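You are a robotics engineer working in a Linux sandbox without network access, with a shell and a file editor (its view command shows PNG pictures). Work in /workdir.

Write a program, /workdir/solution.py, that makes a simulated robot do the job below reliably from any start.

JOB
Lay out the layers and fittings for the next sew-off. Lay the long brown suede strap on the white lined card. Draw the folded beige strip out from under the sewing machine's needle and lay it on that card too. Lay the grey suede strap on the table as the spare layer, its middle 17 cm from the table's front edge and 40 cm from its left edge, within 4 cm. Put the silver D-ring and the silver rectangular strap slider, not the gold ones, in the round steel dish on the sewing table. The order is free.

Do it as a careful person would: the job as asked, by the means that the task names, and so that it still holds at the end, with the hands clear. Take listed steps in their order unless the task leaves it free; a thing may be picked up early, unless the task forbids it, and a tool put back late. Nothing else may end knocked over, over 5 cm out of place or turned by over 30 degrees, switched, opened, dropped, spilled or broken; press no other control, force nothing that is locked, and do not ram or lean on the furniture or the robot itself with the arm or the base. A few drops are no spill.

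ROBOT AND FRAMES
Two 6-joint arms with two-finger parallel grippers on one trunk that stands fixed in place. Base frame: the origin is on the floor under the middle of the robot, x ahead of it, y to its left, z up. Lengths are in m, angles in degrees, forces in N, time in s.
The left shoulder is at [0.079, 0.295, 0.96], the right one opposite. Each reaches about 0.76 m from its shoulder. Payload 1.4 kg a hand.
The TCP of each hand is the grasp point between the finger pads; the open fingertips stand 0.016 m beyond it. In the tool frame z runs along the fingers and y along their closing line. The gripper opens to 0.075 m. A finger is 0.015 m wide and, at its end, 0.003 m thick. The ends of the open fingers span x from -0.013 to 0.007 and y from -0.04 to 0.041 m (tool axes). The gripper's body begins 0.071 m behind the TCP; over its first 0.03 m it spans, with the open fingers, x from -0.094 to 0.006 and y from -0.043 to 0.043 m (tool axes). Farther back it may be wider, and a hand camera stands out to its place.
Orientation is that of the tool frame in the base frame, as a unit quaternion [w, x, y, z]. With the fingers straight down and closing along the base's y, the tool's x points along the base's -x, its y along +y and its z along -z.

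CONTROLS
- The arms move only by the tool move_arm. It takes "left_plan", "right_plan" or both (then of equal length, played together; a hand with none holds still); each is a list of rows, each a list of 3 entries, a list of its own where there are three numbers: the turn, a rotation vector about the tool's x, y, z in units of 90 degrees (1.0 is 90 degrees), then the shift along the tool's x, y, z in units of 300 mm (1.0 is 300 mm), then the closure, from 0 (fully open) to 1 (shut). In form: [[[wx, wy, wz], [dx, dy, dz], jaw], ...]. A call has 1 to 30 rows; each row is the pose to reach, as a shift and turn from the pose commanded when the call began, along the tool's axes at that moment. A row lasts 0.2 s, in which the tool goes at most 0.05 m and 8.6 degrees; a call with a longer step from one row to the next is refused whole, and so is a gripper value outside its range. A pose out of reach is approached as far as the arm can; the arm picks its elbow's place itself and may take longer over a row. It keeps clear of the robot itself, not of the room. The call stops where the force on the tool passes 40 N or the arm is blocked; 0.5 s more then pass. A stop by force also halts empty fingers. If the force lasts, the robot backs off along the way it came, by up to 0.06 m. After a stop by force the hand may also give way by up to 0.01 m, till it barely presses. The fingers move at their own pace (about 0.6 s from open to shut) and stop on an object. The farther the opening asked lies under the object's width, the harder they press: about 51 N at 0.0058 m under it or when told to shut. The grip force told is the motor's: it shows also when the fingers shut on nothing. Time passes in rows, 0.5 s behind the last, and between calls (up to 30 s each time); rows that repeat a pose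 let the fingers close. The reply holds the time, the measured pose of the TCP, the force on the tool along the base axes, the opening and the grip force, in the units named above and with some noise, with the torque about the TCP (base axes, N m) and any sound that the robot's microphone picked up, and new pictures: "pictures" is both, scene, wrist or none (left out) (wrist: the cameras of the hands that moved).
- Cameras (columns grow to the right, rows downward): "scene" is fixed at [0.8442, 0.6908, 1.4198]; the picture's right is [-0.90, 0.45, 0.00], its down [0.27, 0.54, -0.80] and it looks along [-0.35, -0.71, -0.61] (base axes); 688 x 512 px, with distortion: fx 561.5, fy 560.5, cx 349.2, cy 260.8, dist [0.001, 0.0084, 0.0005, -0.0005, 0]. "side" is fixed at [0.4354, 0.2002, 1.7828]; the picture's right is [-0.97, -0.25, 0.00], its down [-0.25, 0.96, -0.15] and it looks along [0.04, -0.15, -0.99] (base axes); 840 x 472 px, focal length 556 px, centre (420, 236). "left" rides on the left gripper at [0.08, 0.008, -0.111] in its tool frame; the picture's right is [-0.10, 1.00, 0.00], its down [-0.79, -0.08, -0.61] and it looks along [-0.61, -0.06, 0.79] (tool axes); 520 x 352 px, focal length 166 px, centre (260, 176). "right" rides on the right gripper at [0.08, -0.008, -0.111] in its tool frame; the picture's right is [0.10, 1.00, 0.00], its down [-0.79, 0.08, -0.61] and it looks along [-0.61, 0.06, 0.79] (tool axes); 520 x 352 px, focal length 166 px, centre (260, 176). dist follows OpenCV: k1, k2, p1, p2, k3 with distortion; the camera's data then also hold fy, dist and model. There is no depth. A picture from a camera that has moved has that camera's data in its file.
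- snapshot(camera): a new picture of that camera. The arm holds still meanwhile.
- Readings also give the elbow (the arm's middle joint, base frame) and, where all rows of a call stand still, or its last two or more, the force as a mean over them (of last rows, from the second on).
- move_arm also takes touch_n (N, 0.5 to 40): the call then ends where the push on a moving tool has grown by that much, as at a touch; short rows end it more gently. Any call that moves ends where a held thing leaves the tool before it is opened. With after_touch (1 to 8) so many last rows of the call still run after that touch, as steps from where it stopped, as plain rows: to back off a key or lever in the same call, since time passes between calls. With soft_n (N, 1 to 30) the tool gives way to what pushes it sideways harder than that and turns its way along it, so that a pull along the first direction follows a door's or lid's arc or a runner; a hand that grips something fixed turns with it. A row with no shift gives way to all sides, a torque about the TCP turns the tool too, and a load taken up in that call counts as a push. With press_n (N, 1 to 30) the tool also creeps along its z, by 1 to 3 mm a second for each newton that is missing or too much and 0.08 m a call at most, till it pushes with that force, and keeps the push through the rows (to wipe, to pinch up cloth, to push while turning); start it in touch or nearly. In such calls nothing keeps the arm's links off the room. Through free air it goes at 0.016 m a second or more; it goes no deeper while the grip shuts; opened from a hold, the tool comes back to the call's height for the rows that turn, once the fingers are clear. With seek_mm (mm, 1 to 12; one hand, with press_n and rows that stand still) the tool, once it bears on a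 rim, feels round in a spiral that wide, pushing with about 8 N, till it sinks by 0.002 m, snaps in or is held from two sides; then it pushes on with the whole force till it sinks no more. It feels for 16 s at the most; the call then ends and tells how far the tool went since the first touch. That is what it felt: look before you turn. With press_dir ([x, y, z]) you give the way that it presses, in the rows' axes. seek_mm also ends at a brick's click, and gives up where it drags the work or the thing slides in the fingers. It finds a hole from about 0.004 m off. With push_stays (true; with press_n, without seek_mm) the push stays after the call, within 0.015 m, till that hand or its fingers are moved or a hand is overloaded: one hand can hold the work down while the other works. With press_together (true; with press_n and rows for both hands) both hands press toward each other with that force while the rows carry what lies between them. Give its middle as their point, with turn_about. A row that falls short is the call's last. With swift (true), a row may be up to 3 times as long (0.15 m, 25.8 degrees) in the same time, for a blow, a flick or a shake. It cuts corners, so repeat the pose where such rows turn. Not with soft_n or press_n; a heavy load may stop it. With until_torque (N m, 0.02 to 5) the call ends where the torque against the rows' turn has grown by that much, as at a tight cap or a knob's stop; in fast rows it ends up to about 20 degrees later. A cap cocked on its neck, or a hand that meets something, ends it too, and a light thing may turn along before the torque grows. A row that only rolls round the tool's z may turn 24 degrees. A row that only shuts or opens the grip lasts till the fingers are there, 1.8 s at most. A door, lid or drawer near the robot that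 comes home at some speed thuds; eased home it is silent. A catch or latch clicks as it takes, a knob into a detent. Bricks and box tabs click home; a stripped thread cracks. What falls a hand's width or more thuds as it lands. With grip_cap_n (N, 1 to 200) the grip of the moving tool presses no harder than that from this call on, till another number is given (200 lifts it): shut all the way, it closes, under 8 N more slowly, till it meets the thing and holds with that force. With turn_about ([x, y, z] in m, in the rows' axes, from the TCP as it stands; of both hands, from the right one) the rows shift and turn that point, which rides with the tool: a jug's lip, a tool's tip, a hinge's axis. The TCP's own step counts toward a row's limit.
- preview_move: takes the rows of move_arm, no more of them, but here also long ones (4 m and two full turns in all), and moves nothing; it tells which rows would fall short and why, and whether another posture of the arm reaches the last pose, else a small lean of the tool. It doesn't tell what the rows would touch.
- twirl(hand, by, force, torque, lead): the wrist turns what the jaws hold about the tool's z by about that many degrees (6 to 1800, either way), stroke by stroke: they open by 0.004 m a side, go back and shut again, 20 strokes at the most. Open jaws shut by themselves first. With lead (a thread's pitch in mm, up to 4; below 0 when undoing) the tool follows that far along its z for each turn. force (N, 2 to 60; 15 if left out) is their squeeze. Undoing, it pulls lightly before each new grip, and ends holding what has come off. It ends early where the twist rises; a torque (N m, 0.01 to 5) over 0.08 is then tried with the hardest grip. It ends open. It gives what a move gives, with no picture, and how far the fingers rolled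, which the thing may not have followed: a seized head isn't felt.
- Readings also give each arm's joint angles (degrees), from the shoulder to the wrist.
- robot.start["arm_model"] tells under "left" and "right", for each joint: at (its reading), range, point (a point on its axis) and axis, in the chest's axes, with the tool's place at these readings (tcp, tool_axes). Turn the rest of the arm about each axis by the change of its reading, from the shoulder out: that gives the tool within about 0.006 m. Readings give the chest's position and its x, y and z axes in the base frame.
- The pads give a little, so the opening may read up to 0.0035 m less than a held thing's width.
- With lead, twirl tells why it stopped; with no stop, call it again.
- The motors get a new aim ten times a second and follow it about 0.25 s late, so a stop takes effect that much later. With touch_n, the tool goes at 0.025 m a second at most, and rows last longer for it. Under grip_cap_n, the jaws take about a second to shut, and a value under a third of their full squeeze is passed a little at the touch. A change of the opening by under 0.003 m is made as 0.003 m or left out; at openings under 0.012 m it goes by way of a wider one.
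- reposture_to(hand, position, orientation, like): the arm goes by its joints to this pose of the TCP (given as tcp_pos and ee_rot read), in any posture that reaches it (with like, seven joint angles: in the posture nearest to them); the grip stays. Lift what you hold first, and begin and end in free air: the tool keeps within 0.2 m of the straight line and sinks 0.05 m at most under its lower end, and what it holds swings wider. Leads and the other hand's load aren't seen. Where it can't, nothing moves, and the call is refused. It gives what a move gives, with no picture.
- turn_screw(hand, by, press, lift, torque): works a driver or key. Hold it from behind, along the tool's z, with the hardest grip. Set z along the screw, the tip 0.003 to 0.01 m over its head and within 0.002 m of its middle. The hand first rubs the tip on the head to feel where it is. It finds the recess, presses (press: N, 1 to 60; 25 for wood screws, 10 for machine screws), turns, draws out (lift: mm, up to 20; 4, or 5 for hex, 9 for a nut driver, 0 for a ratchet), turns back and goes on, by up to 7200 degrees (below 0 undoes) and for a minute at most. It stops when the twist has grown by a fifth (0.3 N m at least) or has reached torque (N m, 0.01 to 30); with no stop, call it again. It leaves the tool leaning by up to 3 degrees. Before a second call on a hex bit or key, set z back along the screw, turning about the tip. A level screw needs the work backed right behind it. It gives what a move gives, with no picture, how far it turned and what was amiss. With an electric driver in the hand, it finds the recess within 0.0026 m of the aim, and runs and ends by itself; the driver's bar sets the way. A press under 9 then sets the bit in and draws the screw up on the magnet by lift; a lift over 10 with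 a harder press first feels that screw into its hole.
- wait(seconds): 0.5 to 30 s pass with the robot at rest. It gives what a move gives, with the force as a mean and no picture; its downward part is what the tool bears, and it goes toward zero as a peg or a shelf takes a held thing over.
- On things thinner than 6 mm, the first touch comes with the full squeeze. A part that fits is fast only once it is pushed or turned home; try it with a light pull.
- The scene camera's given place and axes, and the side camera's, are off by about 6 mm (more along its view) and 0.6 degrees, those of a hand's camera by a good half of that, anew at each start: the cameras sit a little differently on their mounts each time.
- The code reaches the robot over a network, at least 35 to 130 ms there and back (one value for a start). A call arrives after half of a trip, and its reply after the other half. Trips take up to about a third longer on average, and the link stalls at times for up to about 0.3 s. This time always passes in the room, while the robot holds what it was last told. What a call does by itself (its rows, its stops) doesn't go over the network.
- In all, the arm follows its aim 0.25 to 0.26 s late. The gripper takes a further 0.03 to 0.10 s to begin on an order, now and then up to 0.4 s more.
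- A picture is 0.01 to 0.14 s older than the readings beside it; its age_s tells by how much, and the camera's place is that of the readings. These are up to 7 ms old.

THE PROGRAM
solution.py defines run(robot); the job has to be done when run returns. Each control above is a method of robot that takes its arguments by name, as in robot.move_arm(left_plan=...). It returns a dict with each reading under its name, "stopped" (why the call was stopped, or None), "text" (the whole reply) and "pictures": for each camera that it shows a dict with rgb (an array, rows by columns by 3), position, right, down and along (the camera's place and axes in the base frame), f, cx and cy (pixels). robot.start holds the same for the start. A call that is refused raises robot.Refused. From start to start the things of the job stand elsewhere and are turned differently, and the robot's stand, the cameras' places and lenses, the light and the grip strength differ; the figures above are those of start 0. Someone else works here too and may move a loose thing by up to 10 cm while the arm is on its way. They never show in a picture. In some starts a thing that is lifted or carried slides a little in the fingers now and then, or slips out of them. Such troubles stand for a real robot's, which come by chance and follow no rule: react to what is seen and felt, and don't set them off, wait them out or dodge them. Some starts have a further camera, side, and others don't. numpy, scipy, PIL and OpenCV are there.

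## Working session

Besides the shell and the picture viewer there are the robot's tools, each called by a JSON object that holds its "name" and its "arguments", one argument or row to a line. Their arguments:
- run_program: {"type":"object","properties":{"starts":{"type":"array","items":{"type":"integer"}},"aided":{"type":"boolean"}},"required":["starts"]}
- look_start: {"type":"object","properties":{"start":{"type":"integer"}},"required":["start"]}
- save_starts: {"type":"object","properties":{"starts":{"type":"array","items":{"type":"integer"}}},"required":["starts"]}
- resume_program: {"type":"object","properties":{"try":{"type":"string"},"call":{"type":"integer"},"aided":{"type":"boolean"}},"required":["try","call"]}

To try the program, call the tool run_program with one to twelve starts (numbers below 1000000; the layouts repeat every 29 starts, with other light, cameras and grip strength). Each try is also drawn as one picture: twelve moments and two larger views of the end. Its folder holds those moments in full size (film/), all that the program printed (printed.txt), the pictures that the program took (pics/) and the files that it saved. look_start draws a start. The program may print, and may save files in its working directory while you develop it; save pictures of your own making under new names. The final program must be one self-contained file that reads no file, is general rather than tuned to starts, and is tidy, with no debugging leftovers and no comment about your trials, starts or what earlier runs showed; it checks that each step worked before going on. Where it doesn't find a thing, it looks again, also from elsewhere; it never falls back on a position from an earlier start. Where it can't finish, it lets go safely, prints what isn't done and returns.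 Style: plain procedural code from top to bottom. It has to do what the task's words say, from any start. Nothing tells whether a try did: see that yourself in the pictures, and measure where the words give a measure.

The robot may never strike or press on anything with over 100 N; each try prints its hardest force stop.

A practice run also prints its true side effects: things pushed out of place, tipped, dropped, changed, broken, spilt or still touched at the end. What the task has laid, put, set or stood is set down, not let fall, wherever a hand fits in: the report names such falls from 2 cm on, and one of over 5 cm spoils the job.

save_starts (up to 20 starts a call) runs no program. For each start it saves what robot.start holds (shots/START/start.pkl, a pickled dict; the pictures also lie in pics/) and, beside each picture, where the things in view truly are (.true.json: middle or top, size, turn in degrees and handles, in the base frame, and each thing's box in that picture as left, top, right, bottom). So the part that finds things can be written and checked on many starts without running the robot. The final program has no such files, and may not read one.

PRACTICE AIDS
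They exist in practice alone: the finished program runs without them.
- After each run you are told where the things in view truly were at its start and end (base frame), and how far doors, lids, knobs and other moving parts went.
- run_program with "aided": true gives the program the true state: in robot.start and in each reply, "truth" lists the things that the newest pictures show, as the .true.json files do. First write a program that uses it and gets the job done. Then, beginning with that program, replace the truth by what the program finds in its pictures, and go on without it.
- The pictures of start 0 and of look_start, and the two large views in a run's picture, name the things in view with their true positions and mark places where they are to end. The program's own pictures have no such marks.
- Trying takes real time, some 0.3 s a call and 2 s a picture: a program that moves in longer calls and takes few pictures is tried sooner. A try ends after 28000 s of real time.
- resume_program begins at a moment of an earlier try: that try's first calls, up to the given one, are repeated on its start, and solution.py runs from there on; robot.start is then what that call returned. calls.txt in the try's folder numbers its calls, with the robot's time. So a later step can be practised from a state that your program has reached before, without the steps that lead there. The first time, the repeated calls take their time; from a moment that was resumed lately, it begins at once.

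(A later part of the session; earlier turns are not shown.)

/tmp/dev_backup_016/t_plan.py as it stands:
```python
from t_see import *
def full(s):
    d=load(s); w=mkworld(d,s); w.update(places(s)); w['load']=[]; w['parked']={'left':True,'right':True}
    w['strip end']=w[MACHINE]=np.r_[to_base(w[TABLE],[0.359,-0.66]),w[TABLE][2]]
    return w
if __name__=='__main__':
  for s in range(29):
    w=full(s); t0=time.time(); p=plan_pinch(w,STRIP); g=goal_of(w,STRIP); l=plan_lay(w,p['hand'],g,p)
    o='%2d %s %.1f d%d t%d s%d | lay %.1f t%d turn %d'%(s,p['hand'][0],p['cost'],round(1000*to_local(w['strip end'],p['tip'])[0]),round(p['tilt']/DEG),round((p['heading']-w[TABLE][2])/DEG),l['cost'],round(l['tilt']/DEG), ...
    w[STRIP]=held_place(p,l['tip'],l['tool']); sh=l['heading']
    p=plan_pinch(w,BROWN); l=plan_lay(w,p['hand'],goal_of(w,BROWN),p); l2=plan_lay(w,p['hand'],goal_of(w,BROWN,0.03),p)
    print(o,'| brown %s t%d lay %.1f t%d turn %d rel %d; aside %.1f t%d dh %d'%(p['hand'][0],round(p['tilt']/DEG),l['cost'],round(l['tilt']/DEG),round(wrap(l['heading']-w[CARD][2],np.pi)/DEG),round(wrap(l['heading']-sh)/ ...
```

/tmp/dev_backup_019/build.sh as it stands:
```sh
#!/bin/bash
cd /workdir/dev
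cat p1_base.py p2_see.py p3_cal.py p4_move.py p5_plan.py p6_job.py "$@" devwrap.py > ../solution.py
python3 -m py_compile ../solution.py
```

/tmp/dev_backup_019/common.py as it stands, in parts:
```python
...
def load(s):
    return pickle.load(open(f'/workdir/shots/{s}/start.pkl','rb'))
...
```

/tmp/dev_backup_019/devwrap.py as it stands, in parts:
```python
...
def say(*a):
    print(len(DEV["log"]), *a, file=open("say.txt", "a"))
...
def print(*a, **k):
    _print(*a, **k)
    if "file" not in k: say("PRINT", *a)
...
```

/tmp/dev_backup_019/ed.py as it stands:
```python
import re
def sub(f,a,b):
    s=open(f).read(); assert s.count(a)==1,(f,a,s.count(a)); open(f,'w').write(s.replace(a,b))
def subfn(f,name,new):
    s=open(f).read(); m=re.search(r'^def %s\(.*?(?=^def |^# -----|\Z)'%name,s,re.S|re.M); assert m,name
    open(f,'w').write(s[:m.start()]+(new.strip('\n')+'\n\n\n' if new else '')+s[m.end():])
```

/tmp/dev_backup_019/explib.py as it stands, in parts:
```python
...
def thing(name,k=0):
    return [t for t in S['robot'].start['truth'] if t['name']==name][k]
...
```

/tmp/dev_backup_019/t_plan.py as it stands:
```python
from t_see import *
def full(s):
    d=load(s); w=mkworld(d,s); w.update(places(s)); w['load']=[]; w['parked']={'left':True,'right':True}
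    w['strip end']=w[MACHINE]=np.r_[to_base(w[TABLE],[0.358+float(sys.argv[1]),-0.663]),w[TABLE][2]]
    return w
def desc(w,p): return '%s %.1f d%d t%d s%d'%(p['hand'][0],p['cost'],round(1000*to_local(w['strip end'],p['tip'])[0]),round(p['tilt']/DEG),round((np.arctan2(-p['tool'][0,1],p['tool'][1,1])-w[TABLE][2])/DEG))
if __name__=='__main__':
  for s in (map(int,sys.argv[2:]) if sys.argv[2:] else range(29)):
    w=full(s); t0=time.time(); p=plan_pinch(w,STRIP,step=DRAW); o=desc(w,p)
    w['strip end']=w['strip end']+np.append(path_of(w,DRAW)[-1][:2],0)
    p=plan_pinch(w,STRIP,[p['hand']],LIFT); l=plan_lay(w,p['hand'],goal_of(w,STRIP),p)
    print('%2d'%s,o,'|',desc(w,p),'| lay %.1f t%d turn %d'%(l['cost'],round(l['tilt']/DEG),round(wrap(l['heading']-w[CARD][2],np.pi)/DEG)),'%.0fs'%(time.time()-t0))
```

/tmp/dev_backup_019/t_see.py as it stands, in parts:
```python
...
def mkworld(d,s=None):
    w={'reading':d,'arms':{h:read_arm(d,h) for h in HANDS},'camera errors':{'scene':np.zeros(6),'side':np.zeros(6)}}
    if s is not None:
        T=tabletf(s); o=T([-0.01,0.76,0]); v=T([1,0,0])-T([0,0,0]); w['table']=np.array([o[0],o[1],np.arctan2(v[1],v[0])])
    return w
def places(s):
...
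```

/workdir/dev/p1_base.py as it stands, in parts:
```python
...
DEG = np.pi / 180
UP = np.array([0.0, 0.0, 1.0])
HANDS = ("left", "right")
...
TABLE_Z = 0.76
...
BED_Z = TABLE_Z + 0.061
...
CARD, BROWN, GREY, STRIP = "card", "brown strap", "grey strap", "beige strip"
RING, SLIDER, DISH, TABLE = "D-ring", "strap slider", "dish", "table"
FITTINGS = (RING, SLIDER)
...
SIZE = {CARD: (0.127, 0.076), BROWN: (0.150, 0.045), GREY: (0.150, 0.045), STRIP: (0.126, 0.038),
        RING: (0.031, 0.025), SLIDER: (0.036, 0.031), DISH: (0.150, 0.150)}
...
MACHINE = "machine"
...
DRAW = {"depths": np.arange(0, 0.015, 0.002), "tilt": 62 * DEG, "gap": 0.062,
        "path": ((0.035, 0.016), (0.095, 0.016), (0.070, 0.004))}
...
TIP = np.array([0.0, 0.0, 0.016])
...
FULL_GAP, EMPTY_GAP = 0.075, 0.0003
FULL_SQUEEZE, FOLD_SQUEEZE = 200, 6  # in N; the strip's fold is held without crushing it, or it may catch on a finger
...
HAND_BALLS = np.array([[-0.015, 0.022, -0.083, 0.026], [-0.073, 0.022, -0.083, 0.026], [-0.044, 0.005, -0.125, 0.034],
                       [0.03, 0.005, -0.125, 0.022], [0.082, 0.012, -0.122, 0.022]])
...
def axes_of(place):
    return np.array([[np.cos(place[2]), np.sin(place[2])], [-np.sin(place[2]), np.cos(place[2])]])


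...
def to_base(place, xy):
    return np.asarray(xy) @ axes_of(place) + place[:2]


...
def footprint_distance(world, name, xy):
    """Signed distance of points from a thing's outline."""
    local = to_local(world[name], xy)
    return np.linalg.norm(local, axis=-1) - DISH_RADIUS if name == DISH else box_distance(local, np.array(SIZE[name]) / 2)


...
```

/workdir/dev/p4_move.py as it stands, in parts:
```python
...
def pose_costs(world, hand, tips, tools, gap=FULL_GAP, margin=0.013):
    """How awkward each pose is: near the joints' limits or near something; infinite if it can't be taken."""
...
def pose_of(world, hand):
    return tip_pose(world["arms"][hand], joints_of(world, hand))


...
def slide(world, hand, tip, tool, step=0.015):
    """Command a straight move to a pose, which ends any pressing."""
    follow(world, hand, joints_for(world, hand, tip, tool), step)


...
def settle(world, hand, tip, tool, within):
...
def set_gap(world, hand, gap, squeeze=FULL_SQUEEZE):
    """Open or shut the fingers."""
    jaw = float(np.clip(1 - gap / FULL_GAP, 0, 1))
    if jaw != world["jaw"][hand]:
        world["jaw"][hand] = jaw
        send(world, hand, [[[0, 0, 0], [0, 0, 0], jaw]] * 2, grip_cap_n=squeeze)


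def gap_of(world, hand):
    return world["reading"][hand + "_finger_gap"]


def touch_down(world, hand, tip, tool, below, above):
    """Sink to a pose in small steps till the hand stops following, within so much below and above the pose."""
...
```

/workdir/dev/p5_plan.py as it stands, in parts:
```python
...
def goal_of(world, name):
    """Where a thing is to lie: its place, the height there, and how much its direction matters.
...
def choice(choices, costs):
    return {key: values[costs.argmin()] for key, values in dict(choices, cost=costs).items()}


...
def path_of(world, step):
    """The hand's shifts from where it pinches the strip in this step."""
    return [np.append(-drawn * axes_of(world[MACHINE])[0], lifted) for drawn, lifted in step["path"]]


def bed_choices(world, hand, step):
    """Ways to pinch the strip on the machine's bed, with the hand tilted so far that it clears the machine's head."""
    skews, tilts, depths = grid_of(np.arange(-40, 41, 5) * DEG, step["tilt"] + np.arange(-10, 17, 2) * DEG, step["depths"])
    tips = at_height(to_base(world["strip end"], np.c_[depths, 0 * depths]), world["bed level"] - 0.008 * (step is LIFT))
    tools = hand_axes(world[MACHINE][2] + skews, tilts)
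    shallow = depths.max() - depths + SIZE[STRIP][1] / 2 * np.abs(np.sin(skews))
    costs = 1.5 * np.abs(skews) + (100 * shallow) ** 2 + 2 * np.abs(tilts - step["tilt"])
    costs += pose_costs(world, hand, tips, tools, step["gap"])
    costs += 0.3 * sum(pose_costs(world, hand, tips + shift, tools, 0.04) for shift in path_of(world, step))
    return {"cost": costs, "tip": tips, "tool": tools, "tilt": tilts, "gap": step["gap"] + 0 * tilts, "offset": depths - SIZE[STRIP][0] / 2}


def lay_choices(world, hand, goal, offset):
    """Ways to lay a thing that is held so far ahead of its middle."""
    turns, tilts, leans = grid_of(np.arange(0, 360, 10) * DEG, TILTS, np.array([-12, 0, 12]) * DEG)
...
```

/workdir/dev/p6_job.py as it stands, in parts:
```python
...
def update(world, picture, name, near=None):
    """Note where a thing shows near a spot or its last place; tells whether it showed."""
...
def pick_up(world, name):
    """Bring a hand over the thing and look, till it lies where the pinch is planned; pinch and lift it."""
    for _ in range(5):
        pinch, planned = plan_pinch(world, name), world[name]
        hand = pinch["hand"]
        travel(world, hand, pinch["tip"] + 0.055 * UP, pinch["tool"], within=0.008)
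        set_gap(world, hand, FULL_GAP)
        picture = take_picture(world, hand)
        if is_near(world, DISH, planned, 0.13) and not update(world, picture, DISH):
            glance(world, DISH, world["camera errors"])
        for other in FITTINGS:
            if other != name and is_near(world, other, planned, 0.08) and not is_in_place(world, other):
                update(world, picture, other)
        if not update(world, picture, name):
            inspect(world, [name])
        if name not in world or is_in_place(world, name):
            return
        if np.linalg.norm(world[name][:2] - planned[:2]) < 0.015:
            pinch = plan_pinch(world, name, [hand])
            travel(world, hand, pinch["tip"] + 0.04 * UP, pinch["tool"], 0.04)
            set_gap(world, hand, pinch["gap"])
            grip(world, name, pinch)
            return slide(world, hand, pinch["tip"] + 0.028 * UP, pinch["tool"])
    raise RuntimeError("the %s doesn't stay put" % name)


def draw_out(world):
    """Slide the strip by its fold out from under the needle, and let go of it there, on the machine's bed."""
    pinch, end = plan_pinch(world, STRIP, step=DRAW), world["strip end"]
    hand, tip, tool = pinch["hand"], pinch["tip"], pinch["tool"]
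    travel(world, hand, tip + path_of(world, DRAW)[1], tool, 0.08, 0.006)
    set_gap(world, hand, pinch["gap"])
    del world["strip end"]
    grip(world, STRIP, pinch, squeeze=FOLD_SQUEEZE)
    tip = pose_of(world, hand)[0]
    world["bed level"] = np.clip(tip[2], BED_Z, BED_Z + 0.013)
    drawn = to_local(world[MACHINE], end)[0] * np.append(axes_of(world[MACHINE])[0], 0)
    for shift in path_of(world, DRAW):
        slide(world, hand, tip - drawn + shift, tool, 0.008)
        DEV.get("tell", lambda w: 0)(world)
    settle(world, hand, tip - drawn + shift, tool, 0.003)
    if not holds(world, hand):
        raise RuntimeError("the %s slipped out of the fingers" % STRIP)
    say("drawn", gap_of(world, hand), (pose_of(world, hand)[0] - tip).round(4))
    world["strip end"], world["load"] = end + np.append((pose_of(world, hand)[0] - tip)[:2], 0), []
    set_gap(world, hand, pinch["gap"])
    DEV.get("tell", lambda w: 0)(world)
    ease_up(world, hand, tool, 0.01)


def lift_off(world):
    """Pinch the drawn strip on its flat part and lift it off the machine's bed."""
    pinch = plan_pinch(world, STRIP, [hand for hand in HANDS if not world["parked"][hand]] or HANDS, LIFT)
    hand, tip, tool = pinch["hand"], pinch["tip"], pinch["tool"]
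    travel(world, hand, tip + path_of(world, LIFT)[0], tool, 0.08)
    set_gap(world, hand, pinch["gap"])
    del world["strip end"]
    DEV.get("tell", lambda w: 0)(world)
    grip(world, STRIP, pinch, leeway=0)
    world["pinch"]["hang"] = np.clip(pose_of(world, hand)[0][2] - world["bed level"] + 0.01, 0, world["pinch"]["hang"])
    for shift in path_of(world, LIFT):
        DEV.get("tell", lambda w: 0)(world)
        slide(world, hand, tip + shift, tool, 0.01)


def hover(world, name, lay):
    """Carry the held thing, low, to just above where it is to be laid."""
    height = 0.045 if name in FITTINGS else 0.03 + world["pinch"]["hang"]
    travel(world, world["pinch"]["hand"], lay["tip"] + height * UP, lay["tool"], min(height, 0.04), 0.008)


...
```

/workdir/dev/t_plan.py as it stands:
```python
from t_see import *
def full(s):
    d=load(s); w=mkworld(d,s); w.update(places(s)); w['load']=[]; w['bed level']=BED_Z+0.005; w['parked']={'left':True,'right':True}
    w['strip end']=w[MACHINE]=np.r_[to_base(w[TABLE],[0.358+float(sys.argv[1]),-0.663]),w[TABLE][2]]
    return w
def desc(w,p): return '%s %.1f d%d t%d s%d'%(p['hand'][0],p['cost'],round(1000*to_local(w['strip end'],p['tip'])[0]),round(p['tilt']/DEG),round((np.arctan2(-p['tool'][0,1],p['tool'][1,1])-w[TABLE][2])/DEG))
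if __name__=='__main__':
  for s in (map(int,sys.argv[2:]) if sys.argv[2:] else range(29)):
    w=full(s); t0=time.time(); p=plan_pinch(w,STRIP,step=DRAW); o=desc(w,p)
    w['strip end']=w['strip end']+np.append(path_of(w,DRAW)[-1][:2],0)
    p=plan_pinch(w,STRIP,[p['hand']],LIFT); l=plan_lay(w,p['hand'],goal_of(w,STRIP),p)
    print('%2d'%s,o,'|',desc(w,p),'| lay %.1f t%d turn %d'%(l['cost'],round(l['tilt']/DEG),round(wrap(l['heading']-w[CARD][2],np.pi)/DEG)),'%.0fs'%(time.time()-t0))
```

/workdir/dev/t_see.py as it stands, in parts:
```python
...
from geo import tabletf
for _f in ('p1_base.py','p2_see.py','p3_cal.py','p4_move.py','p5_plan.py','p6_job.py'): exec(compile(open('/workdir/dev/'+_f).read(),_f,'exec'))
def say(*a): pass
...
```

```bash
cd /workdir/dev && cat > t_cam.py <<'E'
from t_see import *
import t_plan
sys.argv=['',0]
def full(s):
    d=load(s); w=mkworld(d,s); w.update(places(s)); w['load']=[]; w['bed level']=BED_Z+0.005; w['parked']={'left':True,'right':True}
    w['strip end']=w[MACHINE]=np.r_[to_base(w[TABLE],[0.358,-0.663]),w[TABLE][2]]
    w[BROWN]=goal_of(w,BROWN)['place']; w[GREY]=goal_of(w,GREY)['place']
    return w
for s in range(29):
    w=full(s); o=[]
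    for h in HANDS:
        c=bed_choices(w,h,DRAW); p=choice(c,c['cost'])
        cam=p['tip']+p['tool']@(np.array([0.082,0,-0.122])-TIP)
        cams=np.array([cam+k*path_of(w,DRAW)[1] for k in np.linspace(0,1,5)])
        o.append('%s %5.1f t%d s%3d low %3.0f card %4.0f dish %4.0f'%(h[0],p['cost'],p['tilt']/DEG,round((np.arctan2(-p['tool'][0,1],p['tool'][1,1])-w[TABLE][2])/DEG),(cam[2]-0.022-0.76)*1000,footprint_distance(w,BROWN,cams).min()*1000,footprint_distance(w,DISH,cams).min()*1000))
    print('%2d'%s,' | '.join(o),flush=True)
E
python3 t_cam.py
```

```text
 0 l   0.6 t67 s-10 low  20 card   74 dish   44 | r   0.4 t62 s-10 low  36 card   74 dish   44
 1 l   0.5 t70 s -5 low  14 card   28 dish  312 | r   0.1 t64 s  0 low  31 card   43 dish  298
 2 l   8.3 t74 s-20 low   3 card  -15 dish  168 | r   0.3 t67 s  0 low  20 card   31 dish  115
 3 l   0.1 t64 s  0 low  31 card  -22 dish  218 | r   0.1 t64 s  0 low  31 card  -22 dish  218
 4 l   1.8 t72 s-15 low   9 card  -17 dish  112 | r   1.5 t72 s 10 low   9 card    1 dish   44
 5 l   2.8 t72 s-25 low   9 card  -19 dish  195 | r   0.1 t64 s  0 low  31 card   33 dish  129
 6 l   0.5 t70 s -5 low  14 card   87 dish   82 | r   0.1 t64 s  0 low  31 card  102 dish   68
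 7 l   0.4 t64 s  0 low  31 card    1 dish  187 | r   inf t51 s-40 low  64 card  -19 dish  292
 8 l   2.8 t72 s-25 low   9 card   12 dish  171 | r   0.1 t64 s  0 low  31 card   63 dish  105
 9 l   0.1 t64 s  0 low  31 card   -6 dish  181 | r   0.1 t64 s  0 low  31 card   -6 dish  181
10 l   2.8 t72 s-25 low   9 card   56 dish  128 | r   0.1 t64 s  0 low  31 card  117 dish   63
11 l   0.5 t70 s -5 low  14 card    5 dish  152 | r   0.1 t64 s  0 low  31 card   15 dish  138
12 l   0.1 t64 s  0 low  31 card   43 dish   64 | r   0.1 t64 s  0 low  31 card   43 dish   64
13 l   1.8 t72 s-15 low   9 card  -18 dish  235 | r   1.5 t72 s 10 low   9 card   50 dish  167
14 l   8.4 t74 s-20 low   3 card    1 dish  245 | r   0.2 t67 s  0 low  20 card   53 dish  192
15 l   2.8 t72 s-25 low   9 card   -8 dish  185 | r   0.1 t64 s  0 low  31 card   28 dish  119
16 l   inf t51 s-40 low  64 card   38 dish  242 | r   0.1 t64 s  0 low  31 card  140 dish  140
17 l   8.4 t74 s-20 low   3 card   -3 dish  224 | r   0.3 t67 s  0 low  20 card   37 dish  171
18 l   0.1 t64 s  0 low  31 card   62 dish  143 | r   0.1 t64 s  0 low  31 card   62 dish  143
19 l   0.1 t64 s  0 low  31 card   88 dish  227 | r   0.1 t64 s  0 low  31 card   88 dish  227
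20 l   0.1 t64 s  0 low  31 card   40 dish  220 | r   0.1 t64 s  0 low  31 card   40 dish  220
21 l   8.4 t74 s-20 low   3 card   43 dish  317 | r   0.3 t67 s  0 low  20 card   -7 dish  264
22 l   0.5 t70 s -5 low  14 card   38 dish  285 | r   0.1 t64 s  0 low  31 card   53 dish  271
23 l   0.2 t62 s -5 low  36 card   58 dish   41 | r   0.3 t64 s -5 low  31 card   58 dish   41
24 l   8.3 t74 s-20 low   3 card   26 dish  228 | r   0.3 t67 s  0 low  20 card   79 dish  175
25 l   0.2 t62 s -5 low  36 card   40 dish   41 | r   0.3 t64 s -5 low  31 card   40 dish   41
26 l   0.5 t70 s -5 low  14 card   40 dish  141 | r   0.1 t64 s  0 low  31 card   52 dish  127
27 l   0.5 t70 s -5 low  14 card  -17 dish  241 | r   0.1 t64 s  0 low  31 card  -18 dish  227
28 l   0.5 t70 s -5 low  14 card  -12 dish  199 | r   0.1 t64 s  0 low  31 card  -21 dish  185
```

```bash
cd /workdir/dev && mkdir -p backup_038 && cp p*.py backup_038/ && python3 - <<'E'
from ed import *
sub('p5_plan.py','''    costs += 0.3 * sum(pose_costs(world, hand, tips + shift, tools, 0.04) for shift in path_of(world, step))
''','''    costs += 0.3 * sum(pose_costs(world, hand, tips + shift, tools, 0.04) for shift in path_of(world, step))
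    if BROWN in world:  # the hand's camera passes low over the table, and may drag the strap off the card
        cameras = tips + tools @ (HAND_BALLS[-1, :3] - TIP) + np.array([0 * UP, *path_of(world, step)])[:, None]
        apart = np.hypot(np.maximum(footprint_distance(world, BROWN, cameras), 0), cameras[..., 2] - TABLE_Z)
        costs += 150 * np.maximum(0.044 - apart, 0).max(0)
''')
E
python3 t_cam.py | egrep '^ ?(2|4|13|21|11|27|28) '
```

```text
 2 l  11.1 t74 s-20 low   3 card  -15 dish  168 | r   0.3 t67 s  0 low  20 card   31 dish  115
 4 l   3.2 t70 s-20 low  14 card  -12 dish  125 | r   2.8 t70 s 10 low  14 card    6 dish   44
11 l   0.6 t67 s-10 low  20 card   -7 dish  166 | r   0.1 t64 s  0 low  31 card   15 dish  138
13 l   3.2 t70 s-20 low  14 card  -21 dish  248 | r   1.5 t72 s 10 low   9 card   50 dish  167
21 l   8.4 t74 s-20 low   3 card   43 dish  317 | r   0.3 t67 s  0 low  20 card   -7 dish  264
27 l   0.6 t67 s-10 low  20 card   -5 dish  255 | r   0.1 t64 s  0 low  31 card  -18 dish  227
28 l   0.6 t67 s-10 low  20 card  -18 dish  213 | r   0.1 t64 s  0 low  31 card  -21 dish  185
```

```bash
cd /workdir/dev && python3 - <<'E'
from ed import *
subfn('p6_job.py','grip','''
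def come_down(world, pinch, leeway=0.009):
    """Bring the open fingers down round a thing; gives how far above the pinch they stop."""
    hand, tip, tool = pinch["hand"], pinch["tip"], pinch["tool"]
    slide(world, hand, tip + 0.014 * UP, tool, 0.012)
    settle(world, hand, tip + np.clip(pose_of(world, hand)[0][2] - tip[2], 0.007, 0.014) * UP, tool, 0.004)
    return touch_down(world, hand, tip, tool, leeway, 0.008)


def grip(world, name, pinch, height, squeeze=FULL_SQUEEZE):
    """Shut the fingers, which have come down to this height, and check that they hold the thing.

    Suede that buckles downward lifts the soft arm, and then hangs that far below the fingertips.
    """
    hand = pinch["hand"]
    if height > 0.01:
        raise RuntimeError("the fingers met something beside the %s" % name)
    if name not in (BROWN, GREY):  # fingertips that press hard skid as they shut
        slide(world, hand, pose_of(world, hand)[0] - 0.006 * UP, pinch["tool"])
    set_gap(world, hand, 0, squeeze)
    say("gap", gap_of(world, hand), world["reading"][hand + "_finger_force"], (pose_of(world, hand)[0] - pinch["tip"]).round(4))
    if gap_of(world, hand) <= (0.015 if name in FITTINGS else 0.003 if squeeze == FOLD_SQUEEZE else EMPTY_GAP):
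        raise RuntimeError("the fingers missed the %s" % name)
    ahead = np.append(pinch["tool"][[1, 0], 1] * [1, -1], 0) @ pinch["tool"]
    radius = 0.006 if name in FITTINGS else 0.015
    spread = np.linspace(-1, 1, 7) * (SIZE[name][0] / 2 - radius) - pinch["offset"]
    world["load"] = [np.append(TIP + along * ahead + radius * UP @ pinch["tool"], radius) for along in spread]
    world["pinch"] = dict(pinch, hang=max(pose_of(world, hand)[0][2] - pinch["tip"][2] - height, 0))
''')
sub('p6_job.py','            grip(world, name, pinch)\n','            grip(world, name, pinch, come_down(world, pinch))\n')
sub('p6_job.py','    grip(world, STRIP, pinch, squeeze=FOLD_SQUEEZE)\n','    grip(world, STRIP, pinch, come_down(world, pinch), FOLD_SQUEEZE)\n')
sub('p6_job.py','''    grip(world, STRIP, pinch, leeway=0)
''','''    height = come_down(world, pinch, 0)
    if height > 0.002:  # the fingers stand on the bed's edge instead of reaching down before it
        pinch.update(tip=tip - 0.008 * np.append(axes_of(world[MACHINE])[0], 0), offset=pinch["offset"] - 0.008)
        height = come_down(world, pinch, 0)
    grip(world, STRIP, pinch, height)
''')
sub('p6_job.py','''        slide(world, hand, tip + shift, tool, 0.01)
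''','''        slide(world, hand, pinch["tip"] + shift, tool, 0.01)
''')
sub('p6_job.py','''    height = 0.045 if name in FITTINGS else 0.03 + world["pinch"]["hang"]
''','''    height = 0.045 if name in FITTINGS else (0.045 if name == STRIP else 0.03) + world["pinch"]["hang"]
''')
E
./build.sh
```

```text
(no output)
```

{"name": "run_program", "arguments": {
  "starts": [236,265,294,242,271,253],
  "aided": true
}}

```text
start 236: the program ran to its end; ended at 356 s after 237 calls; force stops 0; side effects: none; picture: runs/039_start236/film.png
truly, at the start (base frame, m): suede strap middle [0.55, 0.26, 0.761], its own corners [[0.474, 0.277, 0.763], [0.477, 0.232, 0.761], [0.626, 0.243, 0.761], [0.623, 0.288, 0.763]], 100% lying open; job card middle [0.605, 0.054, 0.76], turned 111.0 degrees; folded suede strip middle [0.802, 0.0, 0.83], its own corners [[0.857, 0.019, 0.859], [0.857, -0.019, 0.859], [0.855, -0.019, 0.861], [0.855, 0.018, 0.861]], 45% lying open; suede strap middle [0.531, 0.449, 0.761], its own corners [[0.458, 0.477, 0.763], [0.454, 0.432, 0.761], [0.603, 0.42, 0.761], [0.607, 0.465, 0.763]], 100% lying open; sewing table front top [0.51, -0.1, 0.76], turned -90.0 degrees; D-ring middle [0.395, -0.188, 0.762], turned -82.0 degrees; fittings dish middle [0.582, -0.149, 0.781], turned -3.0 degrees; strap slider middle [0.51, -0.043, 0.762], turned 164.0 degrees
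truly, at the end (base frame, m): suede strap middle [0.606, 0.047, 0.765], its own corners [[0.597, 0.124, 0.762], [0.556, 0.106, 0.761], [0.616, -0.03, 0.765], [0.657, -0.012, 0.768]], 100% lying open; job card middle [0.61, 0.051, 0.76], turned 112.0 degrees; folded suede strip middle [0.628, 0.067, 0.78], its own corners [[0.673, 0.021, 0.79], [0.639, 0.006, 0.797], [0.639, 0.015, 0.826], [0.672, 0.028, 0.813]], 45% lying open; suede strap middle [0.548, 0.264, 0.765], its own corners [[0.474, 0.286, 0.764], [0.474, 0.241, 0.763], [0.623, 0.241, 0.766], [0.623, 0.286, 0.765]], 100% lying open; sewing table front top [0.51, -0.1, 0.76], turned -90.0 degrees; D-ring middle [0.586, -0.127, 0.776], turned -78.0 degrees; fittings dish middle [0.582, -0.149, 0.781], turned -3.0 degrees; strap slider middle [0.586, -0.17, 0.776], turned 170.0 degrees
truly, parts that move: slide plate slides from 0 (shut) to 50 (open) mm: 0 at the start, 0 to 0 on the way, 0 at the end; leather clip jaw turns from 0 (shut) to 28 (open) degrees: -0 at the start, -0 to -0 on the way, -0 at the end; thread tension dial turns from 0 (shut) to 240 (open) degrees: -0 at the start, -0 to -0 on the way, 0 at the end; needle bar slides from -24 (shut) to 10 (open) mm: -0 at the start, -0 to -0 on the way, -0 at the end; presser foot thumb screw turns from 0 (shut) to 90 (open) degrees: 0 at the start, 0 to 0 on the way, 0 at the end; presser foot slides from 0 (shut) to 12 (open) mm: 11.4 at the start, 11.4 to 11.7 on the way, 11.7 at the end; zigzag slider slides from 0 (shut) to 36 (open) mm: 0 at the start, 0 to 0 on the way, 0 at the end; thread take-up lever turns from -25 (shut) to 60 (open) degrees: 0 at the start, 0 to 0.1 on the way, 0.1 at the end
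All is laid out.

start 265: the program ran to its end; ended at 455 s after 270 calls; force stops 0; side effects: dish was pushed out of place; picture: runs/039_start265/film.png
truly, at the start (base frame, m): suede strap middle [0.55, 0.26, 0.761], its own corners [[0.474, 0.277, 0.763], [0.477, 0.232, 0.761], [0.626, 0.243, 0.761], [0.623, 0.288, 0.763]], 100% lying open; job card middle [0.605, 0.054, 0.76], turned 111.0 degrees; folded suede strip middle [0.802, 0.0, 0.83], its own corners [[0.857, 0.019, 0.859], [0.857, -0.019, 0.859], [0.855, -0.019, 0.861], [0.855, 0.018, 0.861]], 45% lying open; suede strap middle [0.531, 0.449, 0.761], its own corners [[0.458, 0.477, 0.763], [0.454, 0.432, 0.761], [0.603, 0.42, 0.761], [0.607, 0.465, 0.763]], 100% lying open; sewing table front top [0.51, -0.1, 0.76], turned -90.0 degrees; D-ring middle [0.395, -0.188, 0.762], turned -82.0 degrees; fittings dish middle [0.582, -0.149, 0.781], turned -3.0 degrees; strap slider middle [0.51, -0.043, 0.762], turned 164.0 degrees
truly, at the end (base frame, m): suede strap middle [0.625, 0.058, 0.767], its own corners [[0.634, 0.135, 0.763], [0.59, 0.127, 0.761], [0.619, -0.02, 0.766], [0.662, -0.01, 0.771]], 99% lying open; job card middle [0.607, 0.058, 0.76], turned 110.0 degrees; folded suede strip middle [0.594, 0.047, 0.788], its own corners [[0.576, 0.107, 0.798], [0.613, 0.101, 0.803], [0.623, 0.091, 0.842], [0.588, 0.101, 0.834]], 49% lying open; suede strap middle [0.541, 0.267, 0.767], its own corners [[0.467, 0.29, 0.762], [0.466, 0.245, 0.761], [0.615, 0.244, 0.771], [0.615, 0.288, 0.769]], 100% lying open; sewing table front top [0.51, -0.1, 0.76], turned -90.0 degrees; D-ring middle [0.554, -0.261, 0.776], turned -97.0 degrees; fittings dish middle [0.551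, -0.287, 0.781], turned 0.0 degrees; strap slider middle [0.555, -0.301, 0.776], turned -179.0 degrees
truly, parts that move: slide plate slides from 0 (shut) to 50 (open) mm: 0 at the start, 0 to 0 on the way, 0 at the end; leather clip jaw turns from 0 (shut) to 28 (open) degrees: -0 at the start, -0 to -0 on the way, -0 at the end; thread tension dial turns from 0 (shut) to 240 (open) degrees: -0 at the start, -0 to -0 on the way, 0 at the end; needle bar slides from -24 (shut) to 10 (open) mm: -0 at the start, -0 to -0 on the way, -0 at the end; presser foot thumb screw turns from 0 (shut) to 90 (open) degrees: 0 at the start, 0 to 0 on the way, 0 at the end; presser foot slides from 0 (shut) to 12 (open) mm: 11.4 at the start, 11.4 to 11.7 on the way, 11.7 at the end; zigzag slider slides from 0 (shut) to 36 (open) mm: 0 at the start, 0 to 0 on the way, 0 at the end; foot pressure knob turns from 0 (shut) to 180 (open) degrees: 90 at the start, 90 to 90 on the way, 90 at the end
All is laid out.

start 294: the program ran to its end; ended at 357 s after 224 calls; force stops 0; side effects: none; picture: runs/039_start294/film.png
truly, at the start (base frame, m): suede strap middle [0.55, 0.26, 0.761], its own corners [[0.474, 0.277, 0.763], [0.477, 0.232, 0.761], [0.626, 0.243, 0.761], [0.623, 0.288, 0.763]], 100% lying open; job card middle [0.605, 0.054, 0.76], turned 111.0 degrees; folded suede strip middle [0.802, 0.0, 0.83], its own corners [[0.857, 0.019, 0.859], [0.857, -0.019, 0.859], [0.855, -0.019, 0.861], [0.855, 0.018, 0.861]], 45% lying open; suede strap middle [0.531, 0.449, 0.761], its own corners [[0.458, 0.477, 0.763], [0.454, 0.432, 0.761], [0.603, 0.42, 0.761], [0.607, 0.465, 0.763]], 100% lying open; sewing table front top [0.51, -0.1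, 0.76], turned -90.0 degrees; D-ring middle [0.395, -0.188, 0.762], turned -82.0 degrees; fittings dish middle [0.582, -0.149, 0.781], turned -3.0 degrees; strap slider middle [0.51, -0.043, 0.762], turned 164.0 degrees; zigzag slider middle [0.751, -0.1, 1.001], slid to 0.0 (shut 0.0, open 0.036)
truly, at the end (base frame, m): suede strap middle [0.628, 0.064, 0.765], its own corners [[0.626, 0.141, 0.763], [0.584, 0.128, 0.761], [0.631, -0.014, 0.764], [0.673, 0.0, 0.768]], 100% lying open; job card middle [0.613, 0.05, 0.76], turned 109.0 degrees; folded suede strip middle [0.597, 0.054, 0.771], its own corners [[0.629, 0.008, 0.803], [0.595, -0.005, 0.798], [0.593, -0.004, 0.798], [0.628, 0.009, 0.804]], 45% lying open; suede strap middle [0.549, 0.264, 0.765], its own corners [[0.475, 0.287, 0.762], [0.475, 0.242, 0.762], [0.624, 0.241, 0.768], [0.624, 0.286, 0.767]], 100% lying open; sewing table front top [0.51, -0.1, 0.76], turned -90.0 degrees; D-ring middle [0.585, -0.125, 0.776], turned -79.0 degrees; fittings dish middle [0.582, -0.149, 0.781], turned -3.0 degrees; strap slider middle [0.582, -0.167, 0.776], turned 161.0 degrees
truly, parts that move: zigzag slider slides from 0 (shut) to 36 (open) mm: 0 at the start, 0 to 0 on the way, 0 at the end; slide plate slides from 0 (shut) to 50 (open) mm: 0 at the start, 0 to 0 on the way, 0 at the end; leather clip jaw turns from 0 (shut) to 28 (open) degrees: -0 at the start, -0 to -0 on the way, -0 at the end; thread tension dial turns from 0 (shut) to 240 (open) degrees: -0 at the start, -0 to -0 on the way, 0 at the end; presser foot slides from 0 (shut) to 12 (open) mm: 11.4 at the start, 11.4 to 11.7 on the way, 11.7 at the end; thread take-up lever turns from -25 (shut) to 60 (open) degrees: 0 at the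 start, 0 to 0 on the way, 0 at the end; presser foot thumb screw turns from 0 (shut) to 90 (open) degrees: 0 at the start, 0 to 0 on the way, 0 at the end; foot pressure knob turns from 0 (shut) to 180 (open) degrees: 90 at the start, 90 to 90 on the way, 90 at the end
All is laid out.

start 242: the program ran to its end; ended at 346 s after 234 calls; force stops 0; side effects: none; picture: runs/039_start242/film.png
truly, at the start (base frame, m): suede strap middle [0.5, 0.16, 0.761], its own corners [[0.424, 0.177, 0.763], [0.427, 0.132, 0.761], [0.576, 0.143, 0.761], [0.573, 0.188, 0.763]], 100% lying open; job card middle [0.451, 0.056, 0.76], turned -168.0 degrees; folded suede strip middle [0.752, -0.1, 0.83], its own corners [[0.807, -0.081, 0.859], [0.807, -0.119, 0.859], [0.805, -0.119, 0.861], [0.805, -0.082, 0.861]], 45% lying open; suede strap middle [0.481, 0.349, 0.761], its own corners [[0.408, 0.377, 0.763], [0.404, 0.332, 0.761], [0.553, 0.32, 0.761], [0.557, 0.365, 0.763]], 100% lying open; sewing table front top [0.46, -0.2, 0.76], turned -90.0 degrees; D-ring middle [0.381, -0.111, 0.762], turned -179.0 degrees; fittings dish middle [0.528, -0.24, 0.781], turned -137.0 degrees; strap slider middle [0.404, -0.074, 0.762], turned -81.0 degrees
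truly, at the end (base frame, m): suede strap middle [0.455, 0.036, 0.768], its own corners [[0.378, 0.027, 0.765], [0.396, -0.014, 0.763], [0.532, 0.045, 0.764], [0.514, 0.086, 0.766]], 100% lying open; job card middle [0.45, 0.056, 0.76], turned -168.0 degrees; folded suede strip middle [0.452, 0.075, 0.777], its own corners [[0.504, 0.111, 0.788], [0.513, 0.076, 0.797], [0.511, 0.079, 0.808], [0.501, 0.114, 0.8]], 47% lying open; suede strap middle [0.492, 0.167, 0.766], its own corners [[0.418, 0.189, 0.761], [0.418, 0.144, 0.761], [0.567, 0.145, 0.77], [0.566, 0.19, 0.769]], 100% lying open; sewing table front top [0.46, -0.2, 0.76], turned -90.0 degrees; D-ring middle [0.529, -0.218, 0.776], turned -179.0 degrees; fittings dish middle [0.528, -0.24, 0.781], turned -137.0 degrees; strap slider middle [0.527, -0.258, 0.776], turned -80.0 degrees; stitch length dial middle [0.702, -0.322, 0.972], turned to 200.0 degrees (shut 0.0, open 250.0); reverse button middle [0.705, -0.322, 0.917], slid to -0.0 (shut 0.0, open 0.007); power switch middle [0.705, -0.332, 0.882], slid to 0.02 (shut 0.0, open 0.02)
truly, parts that move: stitch length dial turns from 0 (shut) to 250 (open) degrees: 200 at the start, 200 to 200 on the way, 200 at the end; reverse button slides from 0 (shut) to 7 (open) mm: -0 at the start, -0 to -0 on the way, -0 at the end; power switch slides from 0 (shut) to 20 (open) mm: 20 at the start, 20 to 20 on the way, 20 at the end; leather clip jaw turns from 0 (shut) to 28 (open) degrees: -0 at the start, -0 to -0 on the way, -0 at the end; slide plate slides from 0 (shut) to 50 (open) mm: 0 at the start, 0 to 0 on the way, 0 at the end; thread tension dial turns from 0 (shut) to 240 (open) degrees: -0 at the start, -0 to -0 on the way, 0 at the end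; presser foot thumb screw turns from 0 (shut) to 90 (open) degrees: 0 at the start, 0 to 0 on the way, 0 at the end; presser foot slides from 0 (shut) to 12 (open) mm: 11.4 at the start, 11.4 to 11.7 on the way, 11.7 at the end
All is laid out.

start 271: the program ran to its end; ended at 413 s after 255 calls; force stops 0; side effects: none; picture: runs/039_start271/film.png
truly, at the start (base frame, m): suede strap middle [0.5, 0.16, 0.761], its own corners [[0.424, 0.177, 0.763], [0.427, 0.132, 0.761], [0.576, 0.143, 0.761], [0.573, 0.188, 0.763]], 100% lying open; job card middle [0.451, 0.056, 0.76], turned -168.0 degrees; folded suede strip middle [0.752, -0.1, 0.83], its own corners [[0.807, -0.081, 0.859], [0.807, -0.119, 0.859], [0.805, -0.119, 0.861], [0.805, -0.082, 0.861]], 45% lying open; suede strap middle [0.481, 0.349, 0.761], its own corners [[0.408, 0.377, 0.763], [0.404, 0.332, 0.761], [0.553, 0.32, 0.761], [0.557, 0.365, 0.763]], 100% lying open; sewing table front top [0.46, -0.2, 0.76], turned -90.0 degrees; D-ring middle [0.381, -0.111, 0.762], turned -179.0 degrees; fittings dish middle [0.528, -0.24, 0.781], turned -137.0 degrees; strap slider middle [0.404, -0.074, 0.762], turned -81.0 degrees; doubled suede offcut middle [0.673, 0.175, 0.762], its own corners [[0.729, 0.202, 0.761], [0.733, 0.158, 0.761], [0.724, 0.159, 0.762], [0.719, 0.203, 0.762]], 55% lying open
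truly, at the end (base frame, m): suede strap middle [0.452, 0.042, 0.767], its own corners [[0.375, 0.052, 0.762], [0.382, 0.007, 0.761], [0.528, 0.032, 0.767], [0.521, 0.076, 0.768]], 99% lying open; job card middle [0.452, 0.057, 0.76], turned -169.0 degrees; folded suede strip middle [0.45, 0.075, 0.772], its own corners [[0.499, 0.109, 0.798], [0.506, 0.073, 0.805], [0.505, 0.072, 0.805], [0.498, 0.108, 0.798]], 44% lying open; suede strap middle [0.498, 0.164, 0.767], its own corners [[0.423, 0.186, 0.761], [0.424, 0.141, 0.761], [0.572, 0.143, 0.771], [0.572, 0.187, 0.769]], 100% lying open; sewing table front top [0.46, -0.2, 0.76], turned -90.0 degrees; D-ring middle [0.528, -0.223, 0.776], turned -180.0 degrees; fittings dish middle [0.528, -0.24, 0.781], turned -137.0 degrees; strap slider middle [0.524, -0.264, 0.776], turned -80.0 degrees; stitch length dial middle [0.702, -0.322, 0.972], turned to 200.0 degrees (shut 0.0, open 250.0); reverse button middle [0.705, -0.322, 0.917], slid to -0.0 (shut 0.0, open 0.007); power switch middle [0.705, -0.332, 0.882], slid to 0.02 (shut 0.0, open 0.02)
truly, parts that move: stitch length dial turns from 0 (shut) to 250 (open) degrees: 200 at the start, 200 to 200 on the way, 200 at the end; reverse button slides from 0 (shut) to 7 (open) mm: -0 at the start, -0 to -0 on the way, -0 at the end; leather clip jaw turns from 0 (shut) to 28 (open) degrees: -0 at the start, -0 to -0 on the way, -0 at the end; leather clip jaw turns from 0 (shut) to 28 (open) degrees: -0 at the start, -0 to -0 on the way, -0 at the end; slide plate slides from 0 (shut) to 50 (open) mm: 0 at the start, 0 to 0 on the way, 0 at the end; needle bar slides from -24 (shut) to 10 (open) mm: -0 at the start, -0 to -0 on the way, -0 at the end;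 thread tension dial turns from 0 (shut) to 240 (open) degrees: -0 at the start, -0 to -0 on the way, 0 at the end; presser foot slides from 0 (shut) to 12 (open) mm: 11.4 at the start, 11.4 to 11.7 on the way, 11.7 at the end
All is laid out.

start 253: the program ran to its end; ended at 350 s after 229 calls; force stops 0; side effects: none; picture: runs/039_start253/film.png
truly, at the start (base frame, m): suede strap middle [0.55, 0.21, 0.761], its own corners [[0.474, 0.227, 0.763], [0.477, 0.182, 0.761], [0.626, 0.193, 0.761], [0.623, 0.238, 0.763]], 100% lying open; job card middle [0.477, -0.046, 0.76], turned -22.0 degrees; folded suede strip middle [0.802, -0.05, 0.83], its own corners [[0.857, -0.031, 0.859], [0.857, -0.069, 0.859], [0.855, -0.069, 0.861], [0.855, -0.032, 0.861]], 45% lying open; suede strap middle [0.531, 0.399, 0.761], its own corners [[0.458, 0.427, 0.763], [0.454, 0.382, 0.761], [0.603, 0.37, 0.761], [0.607, 0.415, 0.763]], 100% lying open; sewing table front top [0.51, -0.15, 0.76], turned -90.0 degrees; D-ring middle [0.489, -0.23, 0.762], turned 123.0 degrees; fittings dish middle [0.509, -0.392, 0.781], turned -40.0 degrees; strap slider middle [0.527, -0.129, 0.762], turned 150.0 degrees; stitch length dial middle [0.752, -0.272, 0.972], turned to 200.0 degrees (shut 0.0, open 250.0); zigzag slider middle [0.751, -0.15, 1.001], slid to 0.0 (shut 0.0, open 0.036); reverse button middle [0.755, -0.272, 0.917], slid to -0.0 (shut 0.0, open 0.007); power switch middle [0.755, -0.282, 0.882], slid to 0.02 (shut 0.0, open 0.02); drop feed knob middle [0.743, -0.255, 0.832], turned to 0.0 degrees (shut 0.0, open 90.0)
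truly, at the end (base frame, m): suede strap middle [0.473, -0.062, 0.767], its own corners [[0.409, -0.018, 0.766], [0.395, -0.06, 0.764], [0.537, -0.105, 0.763], [0.55, -0.062, 0.766]], 100% lying open; job card middle [0.478, -0.046, 0.76], turned -22.0 degrees; folded suede strip middle [0.49, -0.028, 0.777], its own corners [[0.552, -0.026, 0.792], [0.54, -0.061, 0.8], [0.539, -0.057, 0.813], [0.551, -0.023, 0.803]], 45% lying open; suede strap middle [0.548, 0.213, 0.764], its own corners [[0.474, 0.236, 0.765], [0.473, 0.191, 0.765], [0.622, 0.189, 0.762], [0.623, 0.234, 0.762]], 100% lying open; sewing table front top [0.51, -0.15, 0.76], turned -90.0 degrees; D-ring middle [0.505, -0.371, 0.776], turned 122.0 degrees; fittings dish middle [0.509, -0.392, 0.781], turned -40.0 degrees; strap slider middle [0.504, -0.412, 0.776], turned 120.0 degrees
truly, parts that move: stitch length dial turns from 0 (shut) to 250 (open) degrees: 200 at the start, 200 to 200 on the way, 200 at the end; zigzag slider slides from 0 (shut) to 36 (open) mm: 0 at the start, 0 to 0 on the way, 0 at the end; reverse button slides from 0 (shut) to 7 (open) mm: -0 at the start, -0 to -0 on the way, -0 at the end; power switch slides from 0 (shut) to 20 (open) mm: 20 at the start, 20 to 20 on the way, 20 at the end; drop feed knob turns from 0 (shut) to 90 (open) degrees: 0 at the start, 0 to 0 on the way, 0 at the end; leather clip jaw turns from 0 (shut) to 28 (open) degrees: -0 at the start, -0 to -0 on the way, -0 at the end; slide plate slides from 0 (shut) to 50 (open) mm: 0 at the start, 0 to 0 on the way, 0 at the end; thread tension dial turns from 0 (shut) to 240 (open) degrees: -0 at the start, -0 to -0 on the way, 0 at the end
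All is laid out.
```

```bash
cd /workdir/dev && cat trf.py; cat /workdir/runs/039_start265/say.txt | cut -c1-170 | head -120
```

```text
# trf.py RUN lo hi NAME.. : truth and tip per call
from t_see import *
run=glob.glob('/workdir/runs/'+sys.argv[1]+'*')[0]; L=pickle.load(open(run+'/log.pkl','rb')); W=None; h='left'
np.set_printoptions(suppress=True,linewidth=200)
for i,(n,k,r,snap) in enumerate(L):
    if snap: W=snap
    if n=='move_arm': h='left' if 'left_plan' in k else 'right'
    if int(sys.argv[2])<=i<=int(sys.argv[3]) and 'left_tcp_pos' in r:
        W['reading']=r; tip,tool=pose_of(W,h); f=lambda p:((np.array(p)-[0,0,0.76])*1000).round().astype(int)
        print(i,n[:4],h[0],'t%.0f'%r['time_s'],'tip',f(tip),'y',tool[:,1].round(2),'gap',r[h+'_finger_gap'],'F',np.round(r[h+'_force']).astype(int),*[(t['name'][:6],*f(t['centre']).tolist(),t.get('yaw')) for t in r.get('truth') or [] if any(a in t['name'] for a in sys.argv[4:])], r.get('sound') or '')
36 miss 0.4
36   find scene dish (array([ 0.584, -0.155, -0.078]), np.float64(0.87))
36   find right dish (array([ 0.584, -0.155, -0.078]), np.float64(0.74))
36   find left dish (array([ 0.584, -0.155, -0.078]), np.float64(0.84))
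36   find side dish (array([ 0.584, -0.155, -0.078]), np.float64(0.83))
36   find left dish (array([ 0.584, -0.155, -0.078]), 0.07)
36   find left dish (array([ 0.334,  0.027, -0.13 ]), np.float64(0.26))
36   find left dish (array([ 0.584, -0.155, -0.078]), 0.09)
36   find left dish (array([ 0.584, -0.155, -0.078]), 0.56)
36   find left dish (array([ 0.584, -0.155, -0.078]), np.float64(0.81))
36   find right dish (array([ 0.584, -0.155, -0.078]), np.float64(0.71))
36   find right dish (array([ 0.584, -0.155, -0.078]), np.float64(0.69))
36   find right dish (array([ 0.523, -0.138, -0.052]), np.float64(0.84))
36   find right dish (array([ 0.523, -0.138, -0.052]), np.float64(0.83))
36   find right dish (array([ 0.523, -0.138, -0.052]), np.float64(0.92))
36   find scene dish (array([ 0.523, -0.138, -0.052]), np.float64(0.87))
36   find side dish (array([ 0.523, -0.138, -0.052]), np.float64(0.83))
36 strip end [ 0.7392 -0.0039  0.0005] 0.8202146371680563 [ 0.364 -0.666]
36 {'card': array([0.604, 0.05 , 1.928]), 'brown strap': array([0.548, 0.258, 0.075]), 'grey strap': array([ 0.528,  0.448, -0.089]), 'D-ring': array([ 0.393, -0.193,  4.
36 ===== D-ring
36 pinch D-ring right cost 0.0 tilt 5 offset 0.000
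39   find right dish (array([ 0.523, -0.138, -0.052]), 0.59)
39   find right D-ring (array([ 0.396, -0.188,  4.765]), 0.91)
39 pinch D-ring right cost 0.0 tilt 5 offset 0.000
47 touch [ 0.0005 -0.0002  0.0003] 1 0.01
49 gap 0.0302 60.4 [ 0.0007 -0.0002  0.0006]
51   find side dish (array([ 0.523, -0.138, -0.052]), np.float64(0.75))
51 lay cost 0.0 tilt 5 heading 350
54   find right dish (array([ 0.523, -0.138, -0.052]), np.float64(0.88))
66 touch [ 0.0022  0.     -0.0001] 1 0.015
67 release 0.03 [0.0025 0.0001 0.0048]
73   find right dish (array([ 0.523, -0.138, -0.052]), np.float64(0.87))
73   in dish D-ring (array([ 0.526, -0.116,  4.451]), 0.7)
73 ===== strap slider
73 pinch strap slider right cost 1.3 tilt 5 offset -0.000
76   find right dish (array([ 0.523, -0.138, -0.052]), 0.92)
76   find right strap slider None
79   find right dish (array([ 0.523, -0.138, -0.052]), np.float64(0.79))
79   in dish strap slider (array([ 0.534, -0.132,  2.304]), 0.28)
79   find right strap slider (array([ 0.512, -0.047,  2.88 ]), 0.78)
82   find right dish (array([ 0.523, -0.138, -0.052]), np.float64(0.83))
82   in dish strap slider (array([ 0.563, -0.123,  1.99 ]), 0.3)
82   find right strap slider None
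85   find right dish (array([ 0.523, -0.138, -0.052]), np.float64(0.92))
85   in dish strap slider (array([ 0.522, -0.095,  0.001]), 0.31)
85   find right strap slider (array([ 0.509, -0.048,  2.88 ]), 0.8)
85 pinch strap slider right cost 1.2 tilt 5 offset -0.000
95 touch [0.0012 0.0012 0.001 ] 1 0.012
97 gap 0.0353 60.0 [0.0013 0.0009 0.0006]
99   find side dish (array([ 0.523, -0.138, -0.052]), 0.83)
99 lay cost 0.0 tilt 5 heading 90
104   find right dish (array([ 0.537, -0.22 , -0.13 ]), np.float64(0.91))
104 lay cost 0.0 tilt 5 heading 90
108   find right dish (array([ 0.551, -0.293, -0.13 ]), np.float64(0.91))
108 lay cost 0.0 tilt 5 heading 90
111   find right dish (array([ 0.551, -0.293, -0.13 ]), np.float64(0.96))
127 touch [ 0.0028 -0.0026  0.0072] 0 0.042
128 release 0.0348 [ 0.0021 -0.0037  0.014 ]
134   find right dish (array([ 0.551, -0.293, -0.13 ]), np.float64(0.81))
134   in dish strap slider (array([ 0.552, -0.306, -0.052]), 0.58)
134 ===== brown strap
134 pinch brown strap left cost 0.9 tilt 40 offset 0.000
138   find left brown strap (array([0.554, 0.254, 0.079]), 0.94)
138 pinch brown strap left cost 0.9 tilt 40 offset 0.000
146 touch [ 0.0001 -0.0008  0.006 ] 2 0.019
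147 gap 0.0026 60.3 [ 0.0078 -0.002   0.0067]
149   find side card (array([0.604, 0.05 , 1.928]), 0.91)
149 lay cost 0.3 tilt 40 heading 290
152   find left card (array([0.6  , 0.04 , 1.912]), 0.44)
152 lay cost 0.2 tilt 40 heading 289
155   find left card (array([0.6  , 0.04 , 1.912]), 0.36)
164 touch [ 0.0024 -0.0019  0.0066] 2 0.022
165 release 0.0026 [0.0041 0.0005 0.0127]
169   find scene brown strap (array([0.616, 0.05 , 1.885]), 0.81)
169   find scene card (array([0.604, 0.052, 1.938]), 0.61)
169 ===== grey strap
169 pinch grey strap left cost 0.0 tilt 5 offset 0.000
173   find left grey strap (array([ 0.532,  0.444, -0.078]), 0.97)
173 pinch grey strap left cost 0.0 tilt 5 offset 0.000
181 touch [0.0011 0.     0.0042] 2 0.018
182 gap 0.0036 11.3 [ 0.0032 -0.0008  0.0045]
183 lay cost 0.0 tilt 5 heading 0
192 touch [-0.0009  0.0007  0.004 ] 2 0.014
195 release 0.0036 [-0.0021 -0.0002  0.0101]
199   find scene grey strap (array([ 0.537,  0.263, -0.026]), 0.87)
199 ===== beige strip
199 pinch beige strip right cost 3.5 tilt 70 offset -0.053
207 touch [0.0011 0.0003 0.0009] 1 0.015
209 gap 0.0362 4.6 [0.0019 0.0022 0.0029]
213 drawn 0.036 [-0.0701  0.0012  0.0039]
216 pinch beige strip right cost 3.3 tilt 58 offset -0.029
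223 touch [ 0.0001 -0.0005 -0.0013] 0 0.008
225 gap 0.006 16.2 [0.0051 0.0035 0.0094]
228   find side card (array([0.604, 0.052, 1.938]), 0.0)
229   find scene card (array([0.604, 0.052, 1.938]), 0.61)
229 lay cost 2.8 tilt 45 heading 441
232   find right card (array([0.604, 0.052, 1.938]), 0.6)
244 touch [ 0.0043  0.0016 -0.    ] 1 0.015
245 release 0.0029 [0.0028 0.0018 0.0143]
249   find scene beige strip (array([0.589, 0.033, 1.388]), 0.67)
249   find scene card (array([0.604, 0.052, 1.938]), 0.49)
249 ===== final
250   find scene beige strip (array([0.59 , 0.033, 1.388]), 0.67)
250   find scene brown strap (array([0.622, 0.05 , 1.728]), 0.87)
250   find scene card (array([0.604, 0.052, 1.938]), 0.5)
251   find scene grey strap (array([ 0.537,  0.263, -0.026]), 0.87)
255   find right D-ring (array([ 0.536, -0.238,  0.524]), 0.52)
255   find right dish (array([ 0.551, -0.293, -0.13 ]), np.float64(0.88))
255   in dish strap slider (array([ 0.551, -0.302,  0.027]), 0.43)
258   find right D-ring (array([ 0.552, -0.234,  3.064]), 0.48)
258   find right dish (array([ 0.551, -0.293, -0.13 ]), 0.41)
258   in dish strap slider False
258   find right strap slider None
261   find right D-ring None
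261   find right dish (array([ 0.551, -0.293, -0.13 ]), 0.46)
261   in dish strap slider False
261   find right strap slider None
264   find right D-ring (array([ 0.542, -0.24 ,  5.446]), 0.48)
267   find right D-ring None
270   find right dish (array([ 0.551, -0.293, -0.13 ]), np.float64(0.95))
```

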